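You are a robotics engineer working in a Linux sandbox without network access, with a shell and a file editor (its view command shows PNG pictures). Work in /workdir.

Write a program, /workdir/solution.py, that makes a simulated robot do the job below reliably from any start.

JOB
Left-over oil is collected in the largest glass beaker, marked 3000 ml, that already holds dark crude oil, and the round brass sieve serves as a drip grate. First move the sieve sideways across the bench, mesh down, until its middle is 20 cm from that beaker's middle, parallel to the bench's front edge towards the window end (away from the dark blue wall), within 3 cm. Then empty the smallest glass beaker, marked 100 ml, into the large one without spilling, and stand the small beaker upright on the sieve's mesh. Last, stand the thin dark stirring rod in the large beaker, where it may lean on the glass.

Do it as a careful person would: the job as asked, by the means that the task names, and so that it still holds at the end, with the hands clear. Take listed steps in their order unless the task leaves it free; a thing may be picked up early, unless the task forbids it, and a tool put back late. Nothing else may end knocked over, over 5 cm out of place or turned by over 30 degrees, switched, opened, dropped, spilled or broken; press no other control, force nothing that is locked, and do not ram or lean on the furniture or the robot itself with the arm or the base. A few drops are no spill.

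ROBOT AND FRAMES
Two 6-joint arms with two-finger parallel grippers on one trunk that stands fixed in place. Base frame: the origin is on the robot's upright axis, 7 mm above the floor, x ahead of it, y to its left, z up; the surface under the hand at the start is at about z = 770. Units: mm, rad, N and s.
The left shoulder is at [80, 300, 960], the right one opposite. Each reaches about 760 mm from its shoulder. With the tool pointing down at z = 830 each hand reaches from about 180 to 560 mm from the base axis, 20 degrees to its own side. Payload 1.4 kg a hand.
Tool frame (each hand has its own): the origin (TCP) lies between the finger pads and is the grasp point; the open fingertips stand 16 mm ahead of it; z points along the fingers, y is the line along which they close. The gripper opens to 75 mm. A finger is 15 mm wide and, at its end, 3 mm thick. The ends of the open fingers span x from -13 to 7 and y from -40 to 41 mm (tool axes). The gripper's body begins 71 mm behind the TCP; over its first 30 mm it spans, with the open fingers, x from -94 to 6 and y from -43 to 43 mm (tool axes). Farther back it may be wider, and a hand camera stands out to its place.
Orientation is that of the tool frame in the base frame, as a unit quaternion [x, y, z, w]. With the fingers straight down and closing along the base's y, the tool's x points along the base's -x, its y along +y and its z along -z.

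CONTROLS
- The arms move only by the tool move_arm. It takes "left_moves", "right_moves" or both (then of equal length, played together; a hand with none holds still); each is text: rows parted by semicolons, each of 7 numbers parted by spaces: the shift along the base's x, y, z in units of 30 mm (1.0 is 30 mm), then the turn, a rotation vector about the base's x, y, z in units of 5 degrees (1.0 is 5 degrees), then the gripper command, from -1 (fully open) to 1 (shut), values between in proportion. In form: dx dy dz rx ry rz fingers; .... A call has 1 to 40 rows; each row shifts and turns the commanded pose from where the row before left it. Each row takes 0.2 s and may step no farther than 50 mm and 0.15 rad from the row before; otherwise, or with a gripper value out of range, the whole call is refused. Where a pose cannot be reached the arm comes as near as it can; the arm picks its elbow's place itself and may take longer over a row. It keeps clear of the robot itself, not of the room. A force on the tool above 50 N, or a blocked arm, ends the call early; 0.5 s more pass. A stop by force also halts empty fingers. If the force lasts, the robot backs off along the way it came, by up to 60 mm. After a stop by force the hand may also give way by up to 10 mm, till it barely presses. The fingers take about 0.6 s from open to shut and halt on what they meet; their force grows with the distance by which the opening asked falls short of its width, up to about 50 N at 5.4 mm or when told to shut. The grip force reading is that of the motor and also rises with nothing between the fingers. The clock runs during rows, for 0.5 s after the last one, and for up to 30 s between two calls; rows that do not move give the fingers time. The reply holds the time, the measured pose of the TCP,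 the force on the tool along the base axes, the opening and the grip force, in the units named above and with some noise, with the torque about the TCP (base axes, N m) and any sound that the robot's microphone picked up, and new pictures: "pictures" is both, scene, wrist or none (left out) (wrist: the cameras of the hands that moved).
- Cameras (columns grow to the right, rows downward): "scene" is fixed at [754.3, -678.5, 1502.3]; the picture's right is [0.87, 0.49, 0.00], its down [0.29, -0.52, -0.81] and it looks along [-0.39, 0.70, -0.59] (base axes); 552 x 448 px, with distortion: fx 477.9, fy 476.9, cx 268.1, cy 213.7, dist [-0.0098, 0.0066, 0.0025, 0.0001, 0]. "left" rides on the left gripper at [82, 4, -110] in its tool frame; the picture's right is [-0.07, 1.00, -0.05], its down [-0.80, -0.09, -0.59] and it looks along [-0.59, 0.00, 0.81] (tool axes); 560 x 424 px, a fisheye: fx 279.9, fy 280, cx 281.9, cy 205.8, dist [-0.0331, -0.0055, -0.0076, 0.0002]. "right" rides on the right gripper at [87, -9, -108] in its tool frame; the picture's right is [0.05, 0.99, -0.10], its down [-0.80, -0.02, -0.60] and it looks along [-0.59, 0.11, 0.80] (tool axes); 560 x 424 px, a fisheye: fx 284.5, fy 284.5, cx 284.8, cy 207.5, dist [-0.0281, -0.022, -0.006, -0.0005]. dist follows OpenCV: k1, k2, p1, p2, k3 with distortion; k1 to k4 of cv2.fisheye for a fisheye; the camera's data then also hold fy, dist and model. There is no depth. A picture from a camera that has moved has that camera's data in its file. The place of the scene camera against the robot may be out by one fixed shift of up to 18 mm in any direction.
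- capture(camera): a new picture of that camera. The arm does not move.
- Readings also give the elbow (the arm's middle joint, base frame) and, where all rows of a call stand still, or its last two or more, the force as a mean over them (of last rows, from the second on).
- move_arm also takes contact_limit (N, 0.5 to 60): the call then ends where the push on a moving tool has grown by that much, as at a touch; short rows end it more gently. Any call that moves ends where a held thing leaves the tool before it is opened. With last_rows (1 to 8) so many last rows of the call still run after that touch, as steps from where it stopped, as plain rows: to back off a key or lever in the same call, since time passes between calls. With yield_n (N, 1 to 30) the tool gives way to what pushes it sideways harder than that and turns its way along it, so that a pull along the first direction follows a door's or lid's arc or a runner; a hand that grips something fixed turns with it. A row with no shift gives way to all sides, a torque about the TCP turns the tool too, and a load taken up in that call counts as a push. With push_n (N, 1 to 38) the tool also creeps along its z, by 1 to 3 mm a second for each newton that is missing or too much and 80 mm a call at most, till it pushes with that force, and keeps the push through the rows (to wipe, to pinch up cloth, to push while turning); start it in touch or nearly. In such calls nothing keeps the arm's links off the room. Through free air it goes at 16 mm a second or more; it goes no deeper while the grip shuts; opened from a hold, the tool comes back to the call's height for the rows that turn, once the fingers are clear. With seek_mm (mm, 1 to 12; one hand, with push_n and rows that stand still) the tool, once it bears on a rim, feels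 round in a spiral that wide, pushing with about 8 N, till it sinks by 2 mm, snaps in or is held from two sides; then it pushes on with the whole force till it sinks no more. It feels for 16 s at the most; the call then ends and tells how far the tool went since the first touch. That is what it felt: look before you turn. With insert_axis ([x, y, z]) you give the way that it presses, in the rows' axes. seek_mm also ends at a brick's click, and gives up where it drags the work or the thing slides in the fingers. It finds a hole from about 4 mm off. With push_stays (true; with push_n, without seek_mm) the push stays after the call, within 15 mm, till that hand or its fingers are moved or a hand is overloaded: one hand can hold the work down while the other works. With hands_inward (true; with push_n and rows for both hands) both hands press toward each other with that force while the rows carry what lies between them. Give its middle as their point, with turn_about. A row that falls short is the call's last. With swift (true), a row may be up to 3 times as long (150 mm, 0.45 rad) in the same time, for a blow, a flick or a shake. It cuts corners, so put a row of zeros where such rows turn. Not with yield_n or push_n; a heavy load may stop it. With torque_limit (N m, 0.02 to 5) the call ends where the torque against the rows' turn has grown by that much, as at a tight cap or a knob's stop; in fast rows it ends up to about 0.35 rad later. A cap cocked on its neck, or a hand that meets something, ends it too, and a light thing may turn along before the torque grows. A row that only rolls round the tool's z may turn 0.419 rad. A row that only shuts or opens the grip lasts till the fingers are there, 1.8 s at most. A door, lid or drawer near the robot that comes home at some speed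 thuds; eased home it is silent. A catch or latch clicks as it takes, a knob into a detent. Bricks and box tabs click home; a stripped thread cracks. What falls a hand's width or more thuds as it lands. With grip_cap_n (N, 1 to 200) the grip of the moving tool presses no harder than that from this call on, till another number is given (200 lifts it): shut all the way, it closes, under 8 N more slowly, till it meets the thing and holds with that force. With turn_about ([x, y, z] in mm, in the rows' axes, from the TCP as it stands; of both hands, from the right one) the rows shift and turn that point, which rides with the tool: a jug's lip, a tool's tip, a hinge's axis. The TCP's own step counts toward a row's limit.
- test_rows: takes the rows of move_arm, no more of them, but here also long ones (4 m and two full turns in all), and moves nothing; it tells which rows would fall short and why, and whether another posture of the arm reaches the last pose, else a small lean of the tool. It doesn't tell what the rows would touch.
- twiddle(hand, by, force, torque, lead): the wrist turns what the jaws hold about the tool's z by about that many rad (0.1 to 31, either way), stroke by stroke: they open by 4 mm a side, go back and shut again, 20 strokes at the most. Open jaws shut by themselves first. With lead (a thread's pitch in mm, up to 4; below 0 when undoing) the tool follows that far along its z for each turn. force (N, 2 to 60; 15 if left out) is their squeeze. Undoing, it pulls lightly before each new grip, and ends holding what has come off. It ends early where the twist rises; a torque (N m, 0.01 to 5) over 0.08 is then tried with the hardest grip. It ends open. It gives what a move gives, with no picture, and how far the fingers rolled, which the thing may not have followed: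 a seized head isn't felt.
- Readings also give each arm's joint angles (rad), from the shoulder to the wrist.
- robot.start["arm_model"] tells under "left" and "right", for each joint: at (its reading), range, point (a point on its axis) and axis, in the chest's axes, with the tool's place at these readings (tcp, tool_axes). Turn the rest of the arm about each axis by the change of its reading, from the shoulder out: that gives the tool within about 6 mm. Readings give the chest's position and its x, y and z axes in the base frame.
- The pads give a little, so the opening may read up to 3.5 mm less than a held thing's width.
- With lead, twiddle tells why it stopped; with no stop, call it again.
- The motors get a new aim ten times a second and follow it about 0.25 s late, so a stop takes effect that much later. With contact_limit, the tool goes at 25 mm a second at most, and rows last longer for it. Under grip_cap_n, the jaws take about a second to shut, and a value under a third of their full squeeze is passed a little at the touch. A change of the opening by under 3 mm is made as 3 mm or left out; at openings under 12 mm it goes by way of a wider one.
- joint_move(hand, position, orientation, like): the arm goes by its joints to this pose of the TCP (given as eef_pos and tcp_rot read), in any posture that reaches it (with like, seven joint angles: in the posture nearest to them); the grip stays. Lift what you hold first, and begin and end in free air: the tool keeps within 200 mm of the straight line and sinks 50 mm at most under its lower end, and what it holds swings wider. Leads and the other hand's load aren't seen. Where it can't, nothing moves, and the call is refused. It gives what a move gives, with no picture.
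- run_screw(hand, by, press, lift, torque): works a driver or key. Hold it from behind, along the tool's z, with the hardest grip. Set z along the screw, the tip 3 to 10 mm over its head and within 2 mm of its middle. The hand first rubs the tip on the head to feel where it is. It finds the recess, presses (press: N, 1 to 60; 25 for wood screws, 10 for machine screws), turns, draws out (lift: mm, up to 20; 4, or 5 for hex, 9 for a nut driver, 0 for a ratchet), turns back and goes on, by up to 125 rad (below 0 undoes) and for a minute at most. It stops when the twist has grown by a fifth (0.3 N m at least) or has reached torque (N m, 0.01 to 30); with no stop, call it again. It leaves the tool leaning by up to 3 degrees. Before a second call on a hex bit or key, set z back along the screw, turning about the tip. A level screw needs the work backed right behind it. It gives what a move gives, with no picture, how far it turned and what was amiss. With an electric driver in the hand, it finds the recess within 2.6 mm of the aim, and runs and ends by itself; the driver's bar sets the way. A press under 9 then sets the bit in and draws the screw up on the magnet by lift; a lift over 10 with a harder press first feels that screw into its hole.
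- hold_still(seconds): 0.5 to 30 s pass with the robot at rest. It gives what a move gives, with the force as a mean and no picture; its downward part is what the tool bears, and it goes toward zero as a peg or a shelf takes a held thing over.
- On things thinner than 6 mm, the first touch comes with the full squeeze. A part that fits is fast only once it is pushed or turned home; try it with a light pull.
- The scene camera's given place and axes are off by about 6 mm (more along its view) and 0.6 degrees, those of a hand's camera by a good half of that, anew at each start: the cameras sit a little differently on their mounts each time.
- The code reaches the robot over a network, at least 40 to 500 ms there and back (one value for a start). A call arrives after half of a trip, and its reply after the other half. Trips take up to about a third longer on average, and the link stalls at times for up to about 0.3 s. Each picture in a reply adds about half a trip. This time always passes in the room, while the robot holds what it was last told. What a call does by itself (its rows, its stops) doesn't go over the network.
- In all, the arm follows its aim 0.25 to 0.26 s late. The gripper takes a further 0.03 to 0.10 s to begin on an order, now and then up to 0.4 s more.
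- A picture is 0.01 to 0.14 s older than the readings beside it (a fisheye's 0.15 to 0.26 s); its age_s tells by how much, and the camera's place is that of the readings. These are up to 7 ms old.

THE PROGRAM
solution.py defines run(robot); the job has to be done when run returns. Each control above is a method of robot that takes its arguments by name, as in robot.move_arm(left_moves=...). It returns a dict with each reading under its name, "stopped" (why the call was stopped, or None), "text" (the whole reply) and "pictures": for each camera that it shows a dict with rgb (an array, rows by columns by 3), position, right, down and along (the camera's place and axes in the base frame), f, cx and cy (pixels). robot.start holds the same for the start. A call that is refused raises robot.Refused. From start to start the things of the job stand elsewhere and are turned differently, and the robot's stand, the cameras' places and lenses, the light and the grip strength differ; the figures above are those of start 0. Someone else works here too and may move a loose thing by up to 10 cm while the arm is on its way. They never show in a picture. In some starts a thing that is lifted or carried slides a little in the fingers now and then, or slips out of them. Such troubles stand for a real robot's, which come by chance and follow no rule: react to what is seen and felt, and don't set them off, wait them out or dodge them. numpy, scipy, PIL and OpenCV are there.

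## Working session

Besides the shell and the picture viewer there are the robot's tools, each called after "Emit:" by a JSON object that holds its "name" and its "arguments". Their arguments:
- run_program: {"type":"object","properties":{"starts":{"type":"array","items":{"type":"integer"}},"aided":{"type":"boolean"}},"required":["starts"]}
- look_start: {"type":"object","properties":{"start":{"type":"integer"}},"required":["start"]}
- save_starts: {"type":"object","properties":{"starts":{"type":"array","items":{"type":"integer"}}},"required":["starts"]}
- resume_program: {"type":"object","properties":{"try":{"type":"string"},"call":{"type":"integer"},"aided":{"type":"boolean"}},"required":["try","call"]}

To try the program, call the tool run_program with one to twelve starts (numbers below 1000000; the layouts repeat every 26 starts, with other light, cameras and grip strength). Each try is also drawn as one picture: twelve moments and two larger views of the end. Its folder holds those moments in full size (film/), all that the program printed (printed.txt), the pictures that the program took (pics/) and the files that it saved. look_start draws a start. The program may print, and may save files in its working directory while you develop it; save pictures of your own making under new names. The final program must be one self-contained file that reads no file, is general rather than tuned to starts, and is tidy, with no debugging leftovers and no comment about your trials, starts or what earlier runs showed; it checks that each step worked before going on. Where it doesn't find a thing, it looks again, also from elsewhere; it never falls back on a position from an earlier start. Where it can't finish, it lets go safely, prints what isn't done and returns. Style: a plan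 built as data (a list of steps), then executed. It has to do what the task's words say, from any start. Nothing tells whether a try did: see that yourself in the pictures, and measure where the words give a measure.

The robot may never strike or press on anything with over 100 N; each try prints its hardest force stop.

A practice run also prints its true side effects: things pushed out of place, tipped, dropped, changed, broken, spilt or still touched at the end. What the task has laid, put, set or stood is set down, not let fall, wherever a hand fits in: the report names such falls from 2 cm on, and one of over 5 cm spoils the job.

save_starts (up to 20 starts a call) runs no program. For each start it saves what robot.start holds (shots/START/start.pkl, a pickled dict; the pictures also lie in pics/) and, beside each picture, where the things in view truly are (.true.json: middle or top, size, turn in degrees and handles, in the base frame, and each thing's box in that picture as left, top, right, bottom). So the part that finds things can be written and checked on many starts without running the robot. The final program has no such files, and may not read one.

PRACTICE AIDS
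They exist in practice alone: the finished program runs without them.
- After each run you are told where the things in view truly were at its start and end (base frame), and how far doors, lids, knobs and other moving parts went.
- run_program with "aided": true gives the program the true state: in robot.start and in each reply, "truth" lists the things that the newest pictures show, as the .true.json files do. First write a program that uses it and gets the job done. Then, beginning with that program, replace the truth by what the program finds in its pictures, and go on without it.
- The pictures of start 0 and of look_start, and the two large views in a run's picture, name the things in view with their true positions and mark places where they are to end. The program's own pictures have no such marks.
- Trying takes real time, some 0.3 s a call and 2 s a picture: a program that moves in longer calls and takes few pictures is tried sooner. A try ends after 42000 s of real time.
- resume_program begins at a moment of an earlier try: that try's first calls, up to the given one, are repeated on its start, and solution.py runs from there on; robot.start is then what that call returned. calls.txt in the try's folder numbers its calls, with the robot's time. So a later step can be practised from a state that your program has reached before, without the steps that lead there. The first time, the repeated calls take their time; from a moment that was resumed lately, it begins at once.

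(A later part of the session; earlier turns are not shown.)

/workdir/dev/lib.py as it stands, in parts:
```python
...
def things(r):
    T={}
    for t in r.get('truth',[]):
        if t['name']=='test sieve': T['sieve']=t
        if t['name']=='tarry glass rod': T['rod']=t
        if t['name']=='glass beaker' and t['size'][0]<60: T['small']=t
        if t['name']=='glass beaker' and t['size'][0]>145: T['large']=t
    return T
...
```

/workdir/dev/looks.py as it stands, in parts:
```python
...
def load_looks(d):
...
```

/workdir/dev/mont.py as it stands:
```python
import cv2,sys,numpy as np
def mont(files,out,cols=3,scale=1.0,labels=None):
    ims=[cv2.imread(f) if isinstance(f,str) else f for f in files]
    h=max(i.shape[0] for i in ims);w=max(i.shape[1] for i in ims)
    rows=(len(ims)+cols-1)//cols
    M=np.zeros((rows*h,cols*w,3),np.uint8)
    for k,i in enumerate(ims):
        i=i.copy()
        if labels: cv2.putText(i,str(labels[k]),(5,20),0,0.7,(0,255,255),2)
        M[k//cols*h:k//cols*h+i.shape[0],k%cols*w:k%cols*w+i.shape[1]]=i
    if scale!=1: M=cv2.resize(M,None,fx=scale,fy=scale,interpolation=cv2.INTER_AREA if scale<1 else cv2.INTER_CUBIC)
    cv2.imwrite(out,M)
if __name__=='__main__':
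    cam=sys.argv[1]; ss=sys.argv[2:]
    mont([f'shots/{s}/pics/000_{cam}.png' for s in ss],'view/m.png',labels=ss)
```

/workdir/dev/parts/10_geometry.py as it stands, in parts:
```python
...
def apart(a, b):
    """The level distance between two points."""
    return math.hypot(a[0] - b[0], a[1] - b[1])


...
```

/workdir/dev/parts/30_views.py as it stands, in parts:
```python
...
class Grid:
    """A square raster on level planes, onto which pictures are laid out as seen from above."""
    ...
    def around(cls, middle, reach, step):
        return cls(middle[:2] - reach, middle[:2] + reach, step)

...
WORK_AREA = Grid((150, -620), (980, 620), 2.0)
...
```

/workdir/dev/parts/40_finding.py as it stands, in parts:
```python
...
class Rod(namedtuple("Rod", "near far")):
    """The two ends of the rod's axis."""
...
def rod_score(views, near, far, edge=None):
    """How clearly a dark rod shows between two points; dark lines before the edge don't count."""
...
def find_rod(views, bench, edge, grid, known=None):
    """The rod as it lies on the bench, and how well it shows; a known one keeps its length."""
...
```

```bash
cd /workdir && cat dev/parts/40_finding.py
```

```text
# ---------------------------------------------------------------------------- finding things

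Edge = namedtuple("Edge", "inward offset")


class Round(namedtuple("Round", "top radius")):
    """An open round thing, by the middle and the radius of its rim."""

    @property
    def middle(self):
        return self.top

    def gaps(self, points):
        offsets = points - self.top
        return np.hypot(norm(offsets[:, :2]) - self.radius, np.maximum(offsets[:, 2], 0))


class Rod(namedtuple("Rod", "near far")):
    """The two ends of the rod's axis."""

    @property
    def middle(self):
        return (self.near + self.far) / 2

    @property
    def length(self):
        return norm(self.far - self.near)

    @property
    def along(self):
        return unit(self.far - self.near)

    def gaps(self, points):
        offsets, along = points - self.near, self.along
        return norm(offsets - np.outer(np.clip(offsets @ along, 0, self.length), along)) - ROD_RADIUS


# Ranges in which the radius and the height of each round thing are sought.
SIZES = {"sieve": ((65, 82), (40, 50)), "large": ((70, 87), (180, 230)), "small": ((23, 29), (63, 81))}
ROD_RADIUS, ROD_LENGTHS = 3.4, (170, 230)
MESH_HEIGHT, FLOOR_HEIGHT = 4.5, 5.0
EDGE_DOUBT = 15.0
SEARCHED = (200, -560), (920, 560)
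LEAST_SCORE, LEAST_STREAK, OIL_DARKNESS = 0.28, 0.42, 0.68


def brass(view):
    """For each pixel, how much its colour is that of brass, from 0 to 1."""
    logs = np.log(blur(view.rgb, 0.6) + 4)
    logs -= logs.mean(2, keepdims=True)
    red, green, blue = np.moveaxis(logs - np.median(logs[view.clear > 0], 0), -1, 0)
    yellow = (red + green) / 2 - blue
    orange = (red - green) / np.maximum(yellow, 0.1)
    return np.clip((yellow - 0.2) / 0.4, 0, 1) * np.clip((0.6 - orange) / 0.2, 0, 1)


def gleam(view, distance):
    """For each pixel, how much it stands out as a bright line as wide as a glass rim that far off."""
    width = max(0.7, 1.1 * view.focal[0] / distance)
    return np.tanh((blur(view.light, width) - blur(view.light, 2.5 * width)) / 0.07)


def seen_mean(views, values, points, least=0.3):
    """The mean of values(view) over the points that the views show; it fades if they show few."""
    weights = [sample(view.clear, view.project(points)) for view in views]
    total = sum((values(view) * weight).sum() for view, weight in zip(views, weights))
    return total / (np.sum(weights) + least * len(points))


def climb(score, guess, steps):
    """The nearby arguments at which the score is highest."""
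    corners = guess + np.vstack([np.zeros(len(guess)), np.diag(steps)])
    options = {"initial_simplex": corners, "xatol": 0.05, "fatol": 1e-4, "maxfev": 400}
    return minimize(lambda x: -score(x), guess, method="Nelder-Mead", options=options).x


def circle_kernel(radius, step):
    size = int(radius / step) + 3
    rows, columns = np.ogrid[-size:size + 1, -size:size + 1]
    kernel = np.maximum(0, 1 - abs(np.hypot(rows, columns) - radius / step))
    return (kernel / kernel.sum()).astype(np.float32)


def best_circle(views, images, grid, heights, radii, halo=0):
    """The level circle along which the images are highest (and, with a halo, low around it)."""
    best = (-1, None)
    for z in heights:
        pixels = [grid.pixels(view, z) for view in views]
        total = sum(sample(images[view] * view.clear, at) for view, at in zip(views, pixels))
        seen = sum(sample(view.clear, at) for view, at in zip(views, pixels))

        def mean_around(radius):
            kernel = circle_kernel(radius, grid.step)
            sums = [cv2.filter2D(a, -1, kernel, borderType=cv2.BORDER_CONSTANT) for a in (total, seen)]
            return sums[0] / (sums[1] + 0.3 * len(views))

        for radius in radii:
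            score = mean_around(radius)
            if halo:
                score -= (mean_around(radius + halo) + mean_around(10)) / 3
            cell = np.unravel_index(np.argmax(score), score.shape)
            if score[cell] > best[0]:
                best = (score[cell], Round(at_height(grid.xy[cell], z), radius))
    return best[1]


def find_round(name, views, bench, grid, known=None):
    """The sieve or a beaker within the grid and how well it shows; a known one keeps its size."""
    circle = ring(72)
    radii, heights = SIZES[name]
    radii = [known.radius] if known else np.arange(*radii, 2.0)
    heights = [known.top[2]] if known else bench + np.arange(*heights, 5.0 if name == "sieve" else 2.5)
    if name == "sieve":
        images = {view: brass(view) for view in views}
        rough = best_circle(views, images, grid, heights, radii, halo=45)
    else:
        middle = at_height(grid.xy.mean((0, 1)), heights[0])
        images = {view: gleam(view, norm(view.pose.p - middle)) for view in views}
        rough = best_circle(views, images, grid, heights, radii)
        images = {view: gleam(view, norm(view.pose.p - rough.top)) for view in views}

    def outline(view, top, radius):
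        """Brass ends at the rim's far half and at the foot's near half."""
        far = circle @ (top - view.pose.p) > -radius
        middles = np.where(far[:, None], top, at_height(top, bench))
        pixels = view.project(middles + radius * circle)
        outward = 1.5 * unit(view.project(middles + (radius + 1) * circle) - pixels)
        return sample(images[view], pixels - outward) - sample(images[view], pixels + outward)

    def shape(x):
        return Round(at_height(x, known.top[2]), known.radius) if known else Round(x[:3], x[3])

    def score(x):
        top, radius = shape(x)
        rim = top + radius * circle
        if name == "sieve":
            return seen_mean(views, lambda view: outline(view, top, radius), rim)
        return seen_mean(views, lambda view: sample(images[view], view.project(rim)), rim)

    def refined(guess):
        if name == "sieve":
            spread = [np.arange(-18, 19, 3)] * 2 + [[0], np.arange(0, 13, 3)]
            guess = max((guess + shift for shift in itertools.product(*spread[:len(guess)])), key=score)
        return climb(score, guess, np.full(len(guess), 1.5))

    guesses = [rough.top[:2], known.top[:2]] if known else [np.r_[rough.top, rough.radius]]
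    best = max(map(refined, guesses), key=score)
    return shape(best), score(best)


def laid_out_light(views, grid, z):
    """The mean of the pictures' brightness on a level plane, each less its slow changes."""
    total, count = 0, 0.2
    for view in views:
        pixels = grid.pixels(view, z)
        light, seen = sample(view.light, pixels), sample(view.clear, pixels)
        slow = blur(light * seen, 15) / (blur(seen, 15) + 1e-3)
        total, count = total + seen * np.clip(light - slow, -0.6, 0.6), count + seen
    return total / count


def bare_bench(views, bench):
    """For each cell of the work area, how well the views agree on the bench's speckle there."""
    flats = np.array([speckle(view, bench) for view in views])
    squares = (flats ** 2).sum(0)
    others = ((flats != 0).sum(0) - 1).astype(np.float32)
    return blur(flats.sum(0) ** 2 - squares, 3) / (blur(squares * others, 3) + 0.3)


def best_lines(image, grid, angles, length, response):
    """Middles and directions of the stretches along which the image responds most, best first."""
    size, found = max(image.shape), []
    centre, new_centre = (np.array(image.shape) - 1) / 2, np.full(2, (size - 1) / 2)
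    for angle in angles:
        axes = about_z(angle)[:2, :2]
        warp = np.c_[axes[::-1, ::-1], (centre - axes @ new_centre)[::-1]]
        turned = cv2.warpAffine(image, warp, (size, size), flags=cv2.INTER_LINEAR | cv2.WARP_INVERSE_MAP)
        score = cv2.blur(response(cv2.blur(turned, (1, 9))), (1, int(length / grid.step)))
        cell = np.unravel_index(np.argmax(score), score.shape)
        found.append((score[cell], grid.low + grid.step * (centre + axes @ (cell - new_centre)), level(angle)))
    peaks = [line for k, line in enumerate(found) if line[0] == max(f[0] for f in found[max(0, k - 6):k + 7])]
    return [line[1:] for line in sorted(peaks, key=lambda line: -line[0])]


def find_edge(views, bench):
    """The bench's front edge: a long step to brighter at the near border of the bare top."""
    def brighter_beyond(image):
        return np.clip(np.roll(image, 2, 1) - np.roll(image, -2, 1), -0.3, 0.3)

    views = [view for view in views if view.arm]
    bare = (blur(bare_bench(views, bench), 4) > 0.45).astype(np.float32)
    image = laid_out_light(views, WORK_AREA, bench) * blur(cv2.dilate(bare, np.ones((31, 31))), 5)
    middle, along = best_lines(image, WORK_AREA, np.arange(25, 155, 0.5) * DEG, 600, brighter_beyond)[0]
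    inward = np.cross(along, UP)
    return Edge(inward, middle @ inward[:2])


def across(view, points, along, offset):
    """The pixels of points on a rod's axis, and of those so far to either side as the view sees it."""
    aside = offset * unit(np.cross(along, points - view.pose.p))
    return view.project(np.array([points, points + aside, points - aside]))


def rod_score(views, near, far, edge=None):
    """How clearly a dark rod shows between two points; dark lines before the edge don't count."""
    points = np.linspace(near, far, 60)
    counts = points @ edge.inward > edge.offset + EDGE_DOUBT if edge else True

    def darkness(view):
        inner = sample(view.light, across(view, points, far - near, 0.6 * ROD_RADIUS)).mean(0)
        outer = sample(view.light, across(view, points, far - near, 1.8 * ROD_RADIUS))[1:].min(0)
        return counts * np.tanh((outer - inner) / 0.5)

    return seen_mean(views, darkness, points)


def rod_evidence(views, points):
    """For each point on a line through the rod's middle, how much speaks for the rod being there."""
    evidence = np.zeros(len(points))
    for view in views:
        pixels = across(view, points, points[-1] - points[0], 2.2 * ROD_RADIUS)
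        colours, seen = np.log(sample(view.rgb, pixels) + 8), sample(view.clear, pixels[0])
        body = (norm(points - points.mean(0)) < 60) & (seen > 0.5)
        if body.sum() > 15:
            off = colours - np.median(colours[0, body], 0)
            grey = off.mean(-1)
            alike = np.exp(-(grey / 0.4) ** 2 - (norm(off - grey[..., None]) / 0.2) ** 2)
            ridge = np.clip(np.prod(colours[1:] - colours[0], 0).mean(-1) / 0.12 - 0.1, 0, 1)
            own = np.maximum(alike[0] - alike[1:].mean(0), ridge)
            sharpness = view.focal[0] / norm(points - view.pose.p)
            evidence += seen * sharpness * (own - 0.4 * (1 - alike[1:].mean(0)) - 0.02)
    return evidence


def find_rod(views, bench, edge, grid, known=None):
    """The rod as it lies on the bench, and how well it shows; a known one keeps its length."""
    z = bench + ROD_RADIUS

    def darker_than_sides(image):
        return np.clip(np.minimum(np.roll(image, 4, 1), np.roll(image, -4, 1)) - image, -0.5, 0.5)

    def refined(middle, along):
        ends, aside = at_height(middle, z) + np.outer([-60, 60], along), np.cross(UP, along)
        shifts = climb(lambda x: rod_score(views, *(ends + np.outer(x, aside)), edge), np.zeros(2), [1.5, 1.5])
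        return Rod(*(ends + np.outer(shifts, aside)))

    on_bench = grid.xy @ edge.inward[:2] > edge.offset + EDGE_DOUBT
    lines = best_lines(laid_out_light(views, grid, z) * on_bench, grid, np.arange(-90, 90, 1.5) * DEG,
                       ROD_LENGTHS[0] - 30, darker_than_sides)[:4]
    if known:
        lines.append((known.middle + 20 * known.along * (known.along @ edge.inward), level(bearing(known.along))))
    core = max((refined(*line) for line in lines), key=lambda rod: rod_score(views, *rod, edge))
    points = core.middle + np.outer(np.arange(-170, 171), core.along)
    evidence = rod_evidence(views, points)
    if known:
        evidence[points @ edge.inward < edge.offset + 4] *= 0.2
    total = np.cumsum(evidence)
    lengths = [round(known.length)] if known else range(*ROD_LENGTHS)
    length = max(lengths, key=lambda n: (total[n:] - total[:-n]).max())
    begin = np.argmax(total[length:] - total[:-length])
    ends = sorted(points[[begin, begin + length]], key=lambda end: norm(end[:2]))
    return Rod(*ends), rod_score(views, *core, edge)


def find_standing_rod(views, earlier, bench, large, length):
    """The rod in the large beaker, as a streak that earlier pictures from the same places lack, or None."""
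    floor, inner = at_height(large.top, bench + FLOOR_HEIGHT), large.radius - 2 * ROD_RADIUS
    feet = np.vstack([r * ring(int(r / 1.5) + 1) for r in np.linspace(0, inner, 8)])
    spans = (inner * ring(90) - feet[:, None]).reshape(-1, 3)
    spans[:, 2] = np.sqrt(length ** 2 - norm(spans) ** 2)
    feet = floor + np.repeat(feet, 90, 0)
    points = feet[:, None] + spans[:, None] * np.linspace(0.45, 0.98, 20)[:, None]
    score = np.zeros(len(points))
    for view in views:
        before = first(other for other in earlier[::-1] if norm(other.pose.p - view.pose.p) < 20)
        if before:
            distance = norm(view.pose.p - large.top) / 1.6
            now, then = (sample(np.dstack([gleam(v, distance), v.clear]), v.project(points))
                         for v in (view, before))
            change = (np.minimum(abs(now - then)[..., 0], 0.4) * (now * then)[..., 1]).mean(1)
            score += change - np.median(change)
    best = np.argmax(score)
    return Rod(feet[best], feet[best] + spans[best]) if score[best] > LEAST_STREAK else None


def find_hold(views, arm):
    """How the thing sits in the fingers now: a beaker may have sunk in them, the rod may have swung."""
    (name, hold, shape), tool = arm.load, arm.tool
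    if name == "small":
        circle = shape[0, 0] * ring(48)
        rings = np.vstack([circle + shape[-1, 2] * UP, 0.96 * circle + 2 * UP])
        images = {view: gleam(view, norm(view.pose.p - tool.p)) for view in views}
        holds = [hold.shifted(sunk * UP) for sunk in range(-6, 26)]
    elif name == "rod":
        holds = [Pose(hold.p + [shift, 0, 0], about_y(swung * DEG) @ hold.R)
                 for shift in range(-6, 7, 3) for swung in range(-45, 46)]
    else:
        return hold

    def score(trial):
        pose = tool @ trial.inverse()
        if name == "rod":
            return rod_score(views, *pose.carry(shape[[0, -1]]))
        points = pose.carry(rings)
        return seen_mean(views, lambda view: sample(images[view], view.project(points)), points)

    best = max(holds, key=score)
    return best if score(best) > 0.15 + 1.3 * max(score(hold), 0) else hold


def holds_oil(view):
    """Whether the beaker in this camera's hand is much darker near its foot than near its rim."""
    pose, shape = view.arm.tool @ view.arm.load.hold.inverse(), view.arm.load.shape
    radius, height = shape[0, 0], shape[-1, 2]
    band = np.array([(-0.8 * radius, y, z) for y in range(-14, 15, 2) for z in range(0, 11, 2)])
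    low, high = (np.median(sample(view.light, view.project(pose.carry(band + share * height * UP))))
                 for share in (0.09, 0.7))
    return math.exp(low - high) < OIL_DARKNESS
```

```bash
cd /workdir && cat dev/looks.py && cat dev/lib.py && python3 dev/looks.py 014_start55 148:rod:150 2>&1 | tail -3
```

```text
import sys; sys.path.insert(0,'/workdir/dev')
from lib import *
from mont import mont
def load_looks(d):
    out=[]
    st=pickle.load(open('/workdir/shots/0/start.pkl','rb'))
    for L in pickle.load(open(glob.glob(f'/workdir/runs/{d}')[-1]+'/looks.pkl','rb')):
        arms={h:Arm(h,st) for h in HANDS}
        for h,a in arms.items():
            a.__dict__.update(L['arms'][h]); a.goal=a.q; a.reading=a.links(a.q).tool
            if a.load: a.load=Load(a.load[0],Pose(*a.load[1]),a.load[2])
        V=[]
        for w in L['views']:
            p=Pose(*w['pose']); v=View(w['name'],dict(rgb=w['rgb'],f=w['focal'][0],fy=w['focal'][1],cx=w['middle'][0],cy=w['middle'][1],dist=w['dist'],model='fisheye' if w['fisheye'] else '',position=p.p,right=p.R[:,0],down=p.R[:,1],along=p.R[:,2]),arms)
            v.mask_robot(); V.append(v)
        th={k:(Rod if k=='rod' else Round)(*v) for k,v in L['things'].items()}
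        out.append(dict(n=L['n'],views=V,arms=arms,truth=L['truth'],room=Room(arms,L['bench'],Edge(*L['edge']),th)))
    return out
def show(v,pts=(),crop=None,size=420,gamma=0.7):
    im=(255*(v.rgb/255)**gamma).astype(np.uint8)[...,::-1].copy(); k=1; o=np.zeros(2)
    if crop is not None:
        c,r=crop; px=v.project(c[None])[0]; h=min(212,r*v.focal[0]/norm(c-v.pose.p)); k=size/2/h; o=px-h
        im=cv2.warpAffine(im,np.array([[k,0,-o[0]*k],[0,k,-o[1]*k]]),(size,size),flags=cv2.INTER_CUBIC)
    for P,col in pts:
        for p in (v.project(np.array(P))-o)*k:
            if abs(p).max()<3000: cv2.circle(im,tuple(p.round().astype(int).tolist()),1,col,-1)
    return im if v.arm is None else im[::-1,::-1].copy()
def outline(L):
    P=[(np.linspace(*t,8) if n=='rod' else t.top+t.radius*ring(16),(0,255,0)) for n,t in L['room'].things.items()]
    for a in L['arms'].values():
        if a.load: s=a.load.shape; P.append(((a.tool@a.load.hold.inverse()).carry(s[::5] if a.load.name=='rod' else s[s[:,2]==s[-1,2]][::2]),(0,0,255)))
    return P
if __name__=='__main__':
    LL=load_looks(sys.argv[1]); print([L['n'] for L in LL]); ims=[];lab=[]
    for a in sys.argv[2:]:
        n,what,r=(a.split(':')+[None,150])[:3] if a.count(':')==0 else (a.split(':')+[150])[:3]
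        L=next(L for L in LL if L['n']==int(n))
        c=None if what is None else (L['arms'][what].tool.p if what in HANDS else L['room'].things[what].middle,float(r))
        for v in L['views']: ims.append(show(v,outline(L),c,360)); lab.append(f'{n}{v.name[0]}')
    if ims: mont(ims,'/workdir/view/m.png',3,1,lab)
import glob,pickle,sys,time
for f in sorted(glob.glob('/workdir/dev/parts/*.py')): exec(compile(open(f).read(),f,'exec'))
np.set_printoptions(suppress=True,linewidth=190,precision=1)
def things(r):
    T={}
    for t in r.get('truth',[]):
        if t['name']=='test sieve': T['sieve']=t
        if t['name']=='tarry glass rod': T['rod']=t
        if t['name']=='glass beaker' and t['size'][0]<60: T['small']=t
        if t['name']=='glass beaker' and t['size'][0]>145: T['large']=t
    return T
def layout(s):
    import json
    return {'truth':[t for c in ('scene','left','right') for t in json.load(open(f'/workdir/shots/{s%26}/pics/000_{c}.true.json'))['things']]}
def load_views(log):
    arms={h:Arm(h,log[0]) for h in HANDS}; V=[]
    for r in log:
        if 'time_s' in r:
            for a in arms.values(): a.read(r)
        V.append({n:View(n,p,arms) for n,p in r['pictures'].items()})
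    return arms,V
def true_room(s):
    st=pickle.load(open(f'/workdir/shots/{s%26}/start.pkl','rb')); arms={h:Arm(h,st) for h in HANDS}
    for a in arms.values(): a.q=a.goal=a.posture(REST); a.opening=0
    T=things(layout(s)); z=T['sieve']['foot_top_z'][0]; th={}
    for n in ('sieve','large','small'): th[n]=Round(np.array([*T[n]['centre'][:2],T[n]['foot_top_z'][1]],float),T[n]['size'][1]/2)
    k=T['rod']; u=level((k['yaw']+90)*DEG); c=at_height(k['centre'],z+ROD_RADIUS); th['rod']=Rod(c-u*k['size'][2]/2,c+u*k['size'][2]/2)
    return Room(arms,z,Edge(u,th['rod'].near@u+28),th)
def why(room,arm,q,opening,load=None):
    out=[]
    for n,(pts,r) in arm.parts(q,opening,load).items():
        if not len(pts): continue
        g={k:t.gaps(pts) for k,t in room.things.items() if not (load and load.name==k)}
        g['bench']=np.maximum(pts[:,2]-room.bench,room.edge.offset-pts@room.edge.inward); g['plat']=np.maximum(pts[:,2]-PLATFORM_TOP,pts[:,0]-PLATFORM_FRONT)
        b=room._idle_arm(arm); g['arm']=(cdist(pts,b[:,:3])-b[:,3]).min(1)
        out+=[(round(v.min()-r),n,k) for k,v in g.items()]
    return sorted(out)[:2]
[28, 36, 52, 57, 66, 79, 84, 100, 105, 111, 128, 143, 148, 151, 157, 161, 165, 169]
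```

```bash
cd /workdir && cat dev/parts/30_views.py
```

```text
# ---------------------------------------------------------------------------- pictures

def blur(image, sigma):
    return cv2.GaussianBlur(image, (0, 0), sigma)


def sample(image, pixels):
    """The image's values at any array of pixel places; zero outside of it."""
    flat = pixels.reshape(-1, pixels.shape[-2], 2).astype(np.float32)
    values = cv2.remap(image, flat[..., 0], flat[..., 1], cv2.INTER_LINEAR)
    return values.reshape(pixels.shape[:-1] + image.shape[2:])


class View:
    """One picture with its lens, and the best estimate of where it was taken from."""

    def __init__(self, name, picture, arms):
        self.name = name
        self.rgb = np.asarray(picture["rgb"])[..., :3].astype(np.float32)
        self.light = np.log(self.rgb.mean(2) + 8)
        self.focal = np.array([picture["f"], picture.get("fy", picture["f"])])
        self.middle = np.array([picture["cx"], picture["cy"]])
        self.dist = np.asarray(picture.get("dist", np.zeros(5)), float)
        self.fisheye = picture.get("model") == "fisheye"
        axes = np.array([picture["right"], picture["down"], picture["along"]]).T
        self.given = Pose(np.array(picture["position"], float), Rotation.from_matrix(axes).as_matrix())
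        self.pose = self.given
        self.arm = arms.get(name)
        self.postures = {arm: (arm.q, arm.opening) for arm in arms.values()}
        self.play = np.zeros(6)
        self.clear = None

    def project(self, points, pose=None):
        pose = pose or self.pose
        x, y, z = np.moveaxis((np.asarray(points, float) - pose.p) @ pose.R, -1, 0)
        k = self.dist
        if self.fisheye:
            off = np.maximum(np.hypot(x, y), 1e-9)
            angle = np.arctan2(off, z)
            a2 = np.minimum(angle ** 2, 1.5)
            gain = angle * (1 + a2 * (k[0] + a2 * (k[1] + a2 * (k[2] + a2 * k[3])))) / off
            return np.stack([x * gain, y * gain], -1) * self.focal + self.middle
        x, y = x / np.maximum(z, 1), y / np.maximum(z, 1)
        r2 = np.minimum(x * x + y * y, 2)
        gain = 1 + r2 * (k[0] + r2 * (k[1] + r2 * k[4]))
        bent = [x * gain + 2 * k[2] * x * y + k[3] * (r2 + 2 * x * x),
                y * gain + 2 * k[3] * x * y + k[2] * (r2 + 2 * y * y)]
        return np.stack(bent, -1) * self.focal + self.middle

    def mask_robot(self):
        """Mark the pixels that show the room, not the robot or the lens's dark corners."""
        height, width = self.light.shape
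        clear = np.ones((height, width), np.uint8)
        for arm, (q, opening) in self.postures.items():
            for name, (points, radius) in arm.parts(q, opening).items():
                if arm is self.arm and name not in ("finger", "thumb", "palm", "barrel"):
                    continue
                points = points[(points - self.pose.p) @ self.pose.R[:, 2] > radius + 5]
                if len(points):
                    pixels = self.project(points[:, None] + radius * ring(8) @ self.pose.R.T)
                    pixels = np.clip(pixels.reshape(-1, 2), -2000, 2000).astype(np.int32)
                    cv2.fillConvexPoly(clear, cv2.convexHull(pixels), 0)
        if self.fisheye:
            rows, columns = np.ogrid[:height, :width]
            outer = np.hypot(columns - self.middle[0], rows - self.middle[1]) > 0.48 * width
            clear[outer & (blur(self.rgb.max(2), 1.5) < 14)] = 0
        self.clear = cv2.erode(clear, np.ones((7, 7), np.uint8), borderValue=0).astype(np.float32)


class Grid:
    """A square raster on level planes, onto which pictures are laid out as seen from above."""

    def __init__(self, low, high, step):
        self.low, self.step = np.asarray(low, float)[:2], step
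        self.xy = np.stack(np.meshgrid(np.arange(low[0], high[0], step),
                                       np.arange(low[1], high[1], step), indexing="ij"), -1)

    @classmethod
    def around(cls, middle, reach, step):
        return cls(middle[:2] - reach, middle[:2] + reach, step)

    def pixels(self, view, z):
        return view.project(np.dstack([self.xy, np.full(self.xy.shape[:2], z)]))


WORK_AREA = Grid((150, -620), (980, 620), 2.0)


def speckle(view, z):
    """The picture's fine pattern laid out on the bench, with even contrast."""
    pixels = WORK_AREA.pixels(view, z)
    shrink = view.focal[0] * WORK_AREA.step / (2 * max(view.pose.p[2] - z, 60))
    flat = sample(blur(view.light, max(0.3, 0.35 * shrink)), pixels)
    fine = blur(flat, 1.0) - blur(flat, 3.5)
    seen = cv2.erode(sample(view.clear, pixels), np.ones((5, 5), np.uint8))
    return seen * fine / (np.sqrt(blur(fine * fine, 4)) + 0.004)


def match_speckle(first, second, reach, half=12):
    """Places (x, y, x, y) where patches of one laid-out picture are found again in the other."""
    reach, pitch = int(reach / WORK_AREA.step), 22 if reach > 40 else 16
    found = []
    for i, j in itertools.product(range(half, first.shape[0] - half, pitch),
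                                  range(half, first.shape[1] - half, pitch)):
        patch = first[i - half:i + half + 1, j - half:j + half + 1]
        top, left = max(0, i - half - reach), max(0, j - half - reach)
        field = second[top:i + half + reach + 1, left:j + half + reach + 1]
        energy = float((patch * patch).sum())
        if energy < 0.3 * patch.size or not field.any():
            continue
        fit = cv2.matchTemplate(field, patch, cv2.TM_CCORR) / energy
        _, best, _, (b, a) = cv2.minMaxLoc(fit)
        if not (0 < a < fit.shape[0] - 1 and 0 < b < fit.shape[1] - 1):
            continue
        twin = field[a:a + 2 * half + 1, b:b + 2 * half + 1]
        if best < max(0.35, 0.6 * math.sqrt((twin * twin).sum() / energy)):
            continue
        m = fit[a - 1:a + 2, b - 1:b + 2]
        cross = (m[2, 2] + m[0, 0] - m[2, 0] - m[0, 2]) / 4
        curve = np.array([[m[2, 1] + m[0, 1] - 2 * best, cross], [cross, m[1, 2] + m[1, 0] - 2 * best]])
        if np.linalg.eigvalsh(curve)[1] < -0.05:
            fine = np.linalg.solve(curve, [(m[0, 1] - m[2, 1]) / 2, (m[1, 0] - m[1, 2]) / 2])
            found.append([i, j, top + a + half + fine[0], left + b + half + fine[1]])
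    found = np.reshape(found, (-1, 4)) * WORK_AREA.step + np.tile(WORK_AREA.low, 2)
    if len(found) < 10:
        return found[:0]
    warp, agree = cv2.findHomography(found[:, :2], found[:, 2:], cv2.RANSAC, 2.5)
    return found[agree[:, 0] > 0] if warp is not None and agree.sum() >= 10 else found[:0]


def mount_shift(views):
    """How far a hand's camera sits from its given place, from the outline of its open fingers."""
    view = views[0]
    q, opening = view.postures[view.arm]
    mount = view.arm.links(q).tool.inverse() @ view.given
    light = blur(np.mean([v.light for v in views], 0), 0.6)
    outline = np.vstack([polyline(FINGER_OUTER_EDGE[1:], 3), polyline(FINGER_BACK_EDGE[:3], 3)[:-5]])
    outline = np.array([(outline + [0, opening / 2, 0]) * [1, side, 1] for side in (1, -1)])
    along = unit(np.gradient(view.project(outline, mount), axis=1))
    outward = along[..., ::-1] * np.array([[[-1, 1]], [[1, -1]]])

    def contrast(shifts, gap):
        pixels = view.project(outline - shifts[:, None, None], mount)
        step = sample(light, pixels + gap * outward) - sample(light, pixels - gap * outward)
        return np.tanh(step / 0.6).mean((1, 2))

    best = np.zeros(3)
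    for spacing, count, gap in ((1.5, 9, 2.5), (0.5, 4, 1.2), (0.15, 4, 1.0)):
        steps = np.arange(-count, count + 1) * spacing
        shifts = best + np.array(list(itertools.product(steps, repeat=3)))
        best = shifts[np.argmax(contrast(shifts, gap))]
    return best


# ---------------------------------------------------------------------------- calibration

SCENE_SPREAD = np.r_[[10.0] * 3, [0.45 * DEG] * 3]
PLAY_SPREAD = np.r_[[0.6] * 3, [0.15 * DEG] * 3]
BENCH_SPREAD = np.array([80.0])
HAND_OVER_BENCH = 90.0

Tie = namedtuple("Tie", "first second first_rays second_rays")


class Calibration:
    """Fits the arms' and cameras' errors and the bench's height to the speckle seen in all views."""

    def __init__(self, arms):
        self.arms = arms
        self.scene_errors = np.zeros(6)
        self.first_guess = np.array([min(arm.reading.p[2] for arm in arms.values()) - HAND_OVER_BENCH])
        self.height = self.first_guess.copy()
        self.ties = []
        self.references = {}

    @property
    def bench(self):
        return float(self.height[0])

    def camera_pose(self, view):
        if view.arm is None:
            return Pose(view.given.p + self.scene_errors[:3], turn(self.scene_errors[3:]) @ view.given.R)
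        arm, q = view.arm, view.postures[view.arm][0]
        slack = Pose(arm.errors[MOUNT_SHIFT] + view.play[:3], turn(arm.errors[MOUNT_TURN] + view.play[3:]))
        return arm.true_links(q).tool @ slack @ arm.links(q).tool.inverse() @ view.given

    def place(self, view):
        view.pose = self.camera_pose(view)
        view.mask_robot()

    def survey(self, views):
        """Calibrate from scratch; tells whether both hands' pictures are tied to each other."""
        for arm in self.arms.values():
            shift = mount_shift([view for view in views if view.arm is arm])
            arm.expected[MOUNT_SHIFT] = arm.errors[MOUNT_SHIFT] = shift
        pairs = [(a, b) for a, b in itertools.combinations(views, 2) if a.arm or b.arm]
        for reach, mixed in ((70, False), (70, True), (16, True), (8, True)):
            for view in views:
                self.place(view)
            flat = {view: speckle(view, self.bench) for view in views}
            ties = [self._tie(a, b, flat[a], flat[b], reach) for a, b in pairs if mixed or a.arm is b.arm]
            self.ties = [tie for tie in ties if tie]
            self._adjust(8)
        for view in views:
            self.place(view)
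        self.references = {view: speckle(view, self.bench) for view in views}
        across = [tie for tie in self.ties if {tie.first.name, tie.second.name} == set(HANDS)]
        return sum(len(tie.first_rays) for tie in across) > 150

    def add(self, view):
        """Place a new picture, and refine the calibration by it where it shows enough of the bench."""
        self.place(view)
        if view.arm is None or not self.references:
            return
        flat = speckle(view, self.bench)
        nearest = sorted(self.references, key=lambda other: norm(other.pose.p - view.pose.p))[:3]
        ties = [self._tie(view, other, flat, speckle(other, self.bench), 16) for other in nearest]
        if any(ties):
            self.ties += [tie for tie in ties if tie]
            self._adjust(2)
            self.place(view)

    def _tie(self, first, second, first_flat, second_flat, reach):
        found = match_speckle(first_flat, second_flat, reach)
        if not len(found):
            return None
        z = np.full((len(found), 1), self.bench)
        return Tie(first, second, unit(np.c_[found[:, :2], z] - first.pose.p) @ first.pose.R,
                   unit(np.c_[found[:, 2:], z] - second.pose.p) @ second.pose.R)

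    def _landing(self, view, rays):
        """Where rays meet the bench, and how that moves with the camera's shift and turn."""
        rays = rays @ view.pose.R.T
        legs = rays * ((self.bench - view.pose.p[2]) / rays[:, 2:])
        by_shift = np.zeros((len(rays), 2, 3))
        by_shift[:, :, :2] = np.eye(2)
        by_shift[:, :, 2] = -rays[:, :2] / rays[:, 2:]
        return view.pose.p[:2] + legs[:, :2], np.dstack([by_shift, np.cross(legs[:, None], by_shift)])

    def _sensitivity(self, view, start, count):
        """How the camera's shift (against the bench) and turn follow from all the unknowns."""
        rates = np.zeros((6, count))
        rates[2, start[id(self.height)]] = -1
        for values in (view.arm.errors, view.play) if view.arm else (self.scene_errors,):
            for k, value in enumerate(values):
                values[k] = value + 1e-5
                moved = self.camera_pose(view)
                values[k] = value
                spin = moved.R @ view.pose.R.T
                rates[:, start[id(values)] + k] = np.r_[moved.p - view.pose.p,
                                                        spin[2, 1], spin[0, 2], spin[1, 0]] / 1e-5
        return rates

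    def _adjust(self, rounds):
        """Robust Gauss-Newton steps that make tied rays meet on the bench."""
        views = list(dict.fromkeys(view for tie in self.ties for view in tie[:2]))
        blocks = [(self.height, self.first_guess, BENCH_SPREAD), (self.scene_errors, 0, SCENE_SPREAD)]
        blocks += [(arm.errors, arm.expected, ARM_SPREAD) for arm in self.arms.values()]
        blocks += [(view.play, 0, PLAY_SPREAD) for view in views if view.arm]
        ends = np.cumsum([len(block[0]) for block in blocks])
        start = {id(block[0]): end - len(block[0]) for block, end in zip(blocks, ends)}
        spread = np.concatenate([block[2] for block in blocks])
        for _ in range(rounds):
            for view in views:
                view.pose = self.camera_pose(view)
            rates = {view: self._sensitivity(view, start, len(spread)) * spread for view in views}
            normal = np.eye(len(spread))
            pull = np.concatenate([values - usual for values, usual, _ in blocks]) / spread
            landings = [self._landing(t.first, t.first_rays) + self._landing(t.second, t.second_rays)
                        for t in self.ties]
            typical = max(1.0, 2 * np.median([np.median(norm(a - b)) for a, _, b, _ in landings] or [0]))
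            for tie, (here, by_first, there, by_second) in zip(self.ties, landings):
                miss = here - there
                weight = np.repeat(1 / (1 + (norm(miss) / typical) ** 2), 2)
                slope = np.dstack([by_first, -by_second]).reshape(-1, 12)
                heights = tie.first.pose.p[2] + tie.second.pose.p[2] - 2 * self.bench
                slope[:, [2, 8]] -= miss.reshape(-1, 1) / heights  # shrinking the room must not pay
                both = np.vstack([rates[tie.first], rates[tie.second]])
                normal += both.T @ (slope.T * weight @ slope) @ both
                pull += both.T @ (slope.T @ (weight * miss.ravel()))
            step = np.linalg.solve(normal, pull) * spread
            for (values, _, _), change in zip(blocks, np.split(step, ends[:-1])):
                values -= change
        for view in views + list(self.references):
            view.pose = self.camera_pose(view)
```

```bash
cd /workdir && python3 dev/looks.py 014_start55 143:rod:150 148:rod:150 >/dev/null && cp view/m.png view/a.png && python3 dev/looks.py 014_start64 119:right:160 124:right:160 > /dev/null && cp view/m.png view/b.png && python3 dev/looks.py 014_start59 132:large:160 166:large:160 >/dev/null && cp view/m.png view/c.png
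```

```text
(no output)
```

View /workdir/view/a.png

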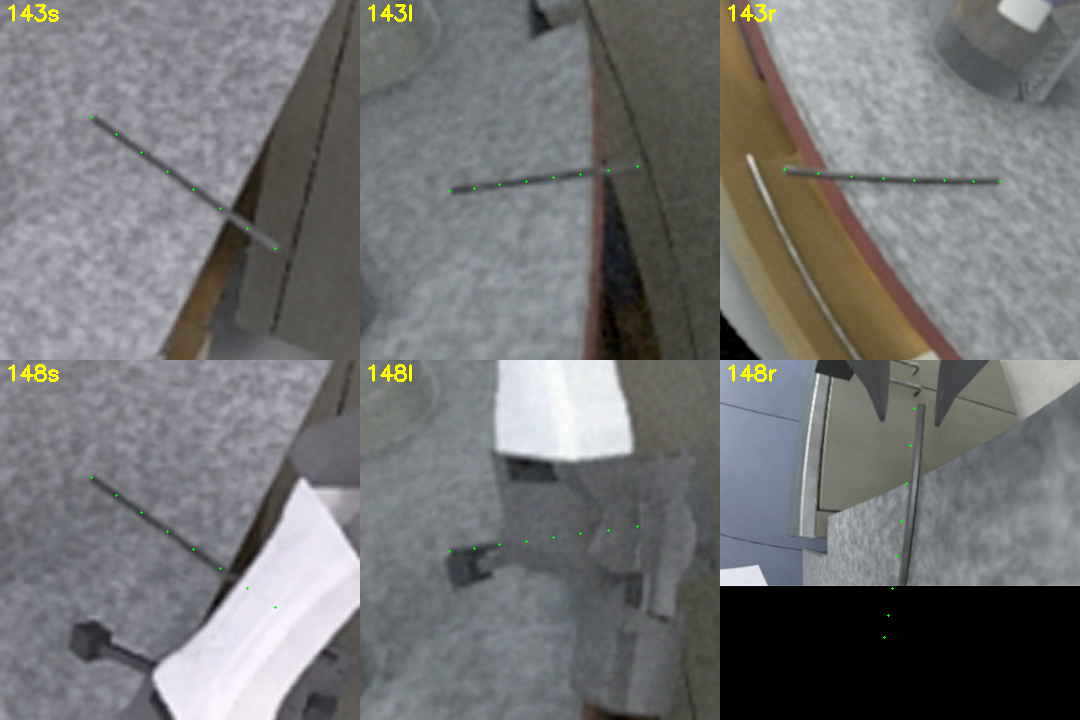

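View /workdir/view/b.png

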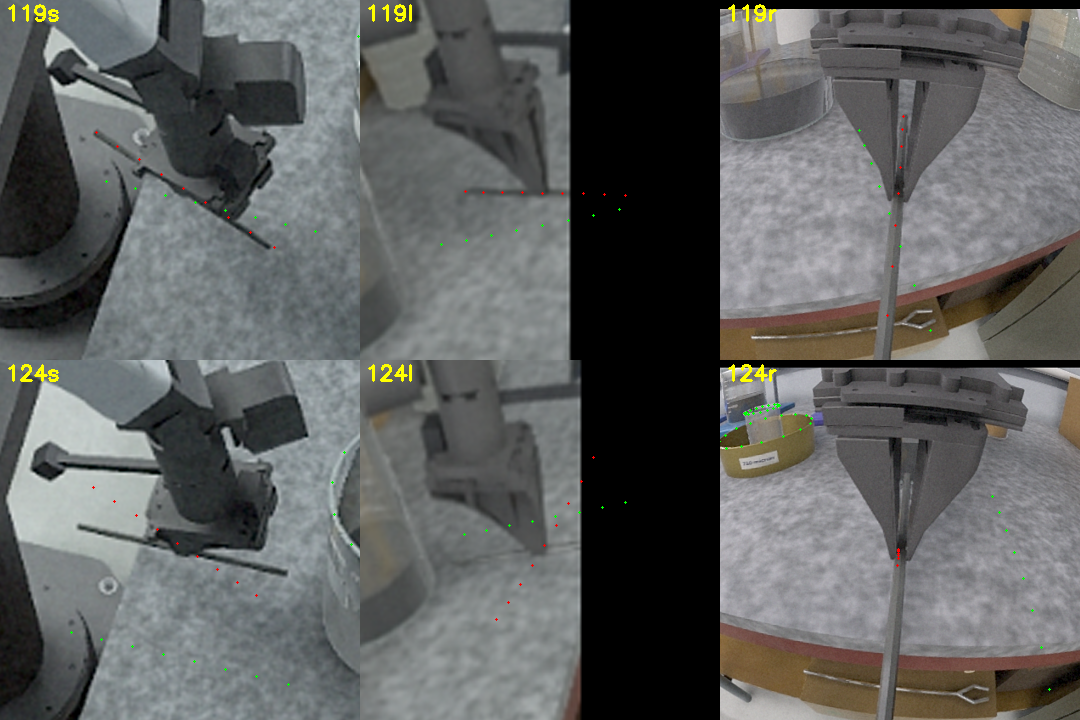

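View /workdir/view/c.png

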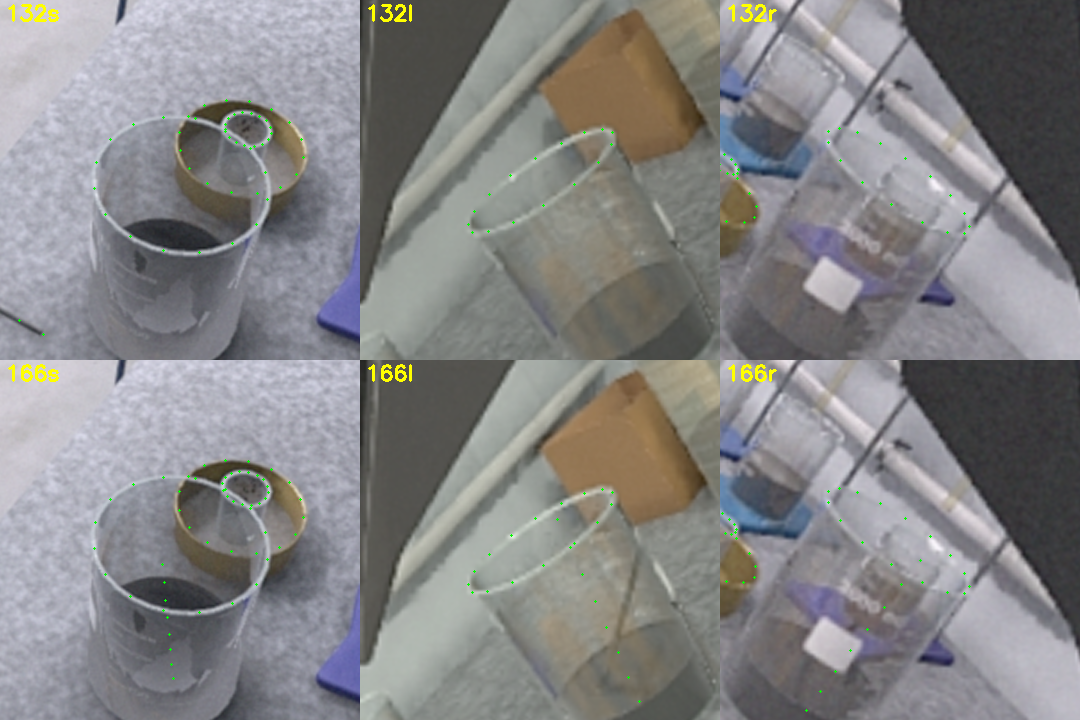

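```bash
cd /workdir && export OMP_NUM_THREADS=1 OPENBLAS_NUM_THREADS=1 && cat > dev/t1.py <<'E'
import sys; sys.path.insert(0,'/workdir/dev')
from looks import *
for d in sys.argv[1:]:
    LL=load_looks(d); out=[]
    for L in LL:
        if len(L['views'])<3 or any(a.load and a.load.name=='rod' for a in L['arms'].values()): continue
        R=L['room']; k=R.things['rod']; t=L['truth']['rod']
        for nm,grid in (('near',Grid.around(k.middle,k.length/2+140,2.0)),('far',WORK_AREA)):
            if nm=='far' and t['tilt']>80: continue
            r,s=find_rod(L['views'],R.bench,R.edge,grid,k)
            err=apart(r.middle,t['centre']); c=Rod(r.middle-60*r.along,r.middle+60*r.along)
            pv=[round(float(rod_score([v],*r,R.edge)),2) for v in L['views']]
            if s<0.42 or err>25 or t['tilt']<80: print(d,L['n'],nm,'TRUE' if err<25 and t['tilt']>80 else 'false',round(s,2),pv)
E
ls -d runs/014* | xargs -n1 basename | xargs -P2 -n6 python3 dev/t1.py
```

```text
014_start64 321 near false 0.19 [0.33, -0.09, 0.04]
014_start64 321 far false 0.19 [0.21, -0.2, 0.12]
014_start67 177 near TRUE 0.42 [0.3, 0.0, 0.17]
014_start67 220 near false 0.25 [0.31, -0.12, 0.02]
014_start67 220 far false 0.26 [0.32, -0.12, 0.04]
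014_start75 39 near TRUE 0.41 [0.34, -0.02, 0.46]
014_start75 88 near TRUE 0.41 [0.32, 0.27, 0.0]
014_start75 111 near TRUE 0.41 [0.26, 0.28, 0.35]
014_start75 150 near false 0.09 [0.04, 0.19, -0.12]
014_start77 205 near false 0.09 [0.08, 0.22, -0.11]
014_start77 205 far false 0.15 [0.04, 0.09, -0.12]
014_start78 36 near TRUE 0.29 [0.0, 0.02, 0.45]
014_start78 173 near false 0.29 [0.3, 0.18, -0.13]
014_start43 28 near TRUE 0.41 [0.14, 0.13, 0.55]
014_start43 39 near TRUE 0.36 [0.04, 0.01, 0.56]
014_start43 90 near TRUE 0.4 [0.28, 0.21, 0.0]
014_start43 152 near false 0.15 [0.23, 0.08, -0.08]
014_start43 152 far false 0.17 [0.21, 0.05, -0.07]
014_start54 187 near false 0.27 [0.37, -0.1, 0.13]
014_start54 187 far false 0.24 [0.19, -0.15, 0.03]
014_start55 84 near TRUE 0.4 [0.32, 0.22, 0.0]
014_start55 148 near TRUE 0.2 [0.48, 0.0, -0.22]
014_start55 157 near false 0.21 [0.49, 0.18, -0.1]
014_start55 161 near false 0.22 [0.49, 0.18, -0.1]
014_start55 165 near false 0.2 [0.49, 0.16, -0.1]
014_start55 169 near false 0.21 [0.48, 0.16, -0.1]
014_start56 28 near TRUE 0.4 [0.26, 0.15, 0.41]
014_start56 37 near TRUE 0.33 [0.19, -0.03, 0.43]
014_start56 56 near TRUE 0.42 [0.28, 0.21, 0.33]
014_start56 87 near TRUE 0.3 [0.16, 0.18, 0.0]
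014_start56 108 near TRUE 0.4 [0.24, 0.07, 0.35]
014_start56 137 near false 0.23 [0.08, 0.24, -0.14]
014_start56 137 far false 0.23 [0.09, 0.24, -0.14]
014_start59 28 near false 0.63 [0.39, 0.29, 0.52]
014_start59 166 near false 0.19 [0.31, -0.14, -0.04]
014_start59 166 far false 0.24 [0.0, 0.03, 0.31]
014_start59 181 near false 0.18 [0.15, -0.11, 0.08]
014_start59 181 far false 0.24 [0.0, 0.03, 0.31]
014_start59 185 near false 0.17 [0.39, -0.22, 0.1]
014_start59 185 far false 0.23 [0.0, 0.02, 0.31]
014_start59 189 near false 0.2 [0.29, -0.16, -0.11]
014_start59 189 far false 0.24 [0.0, 0.02, 0.32]
014_start60 172 near false 0.18 [0.02, 0.19, -0.11]
014_start60 172 far false 0.25 [0.16, 0.19, -0.11]
```

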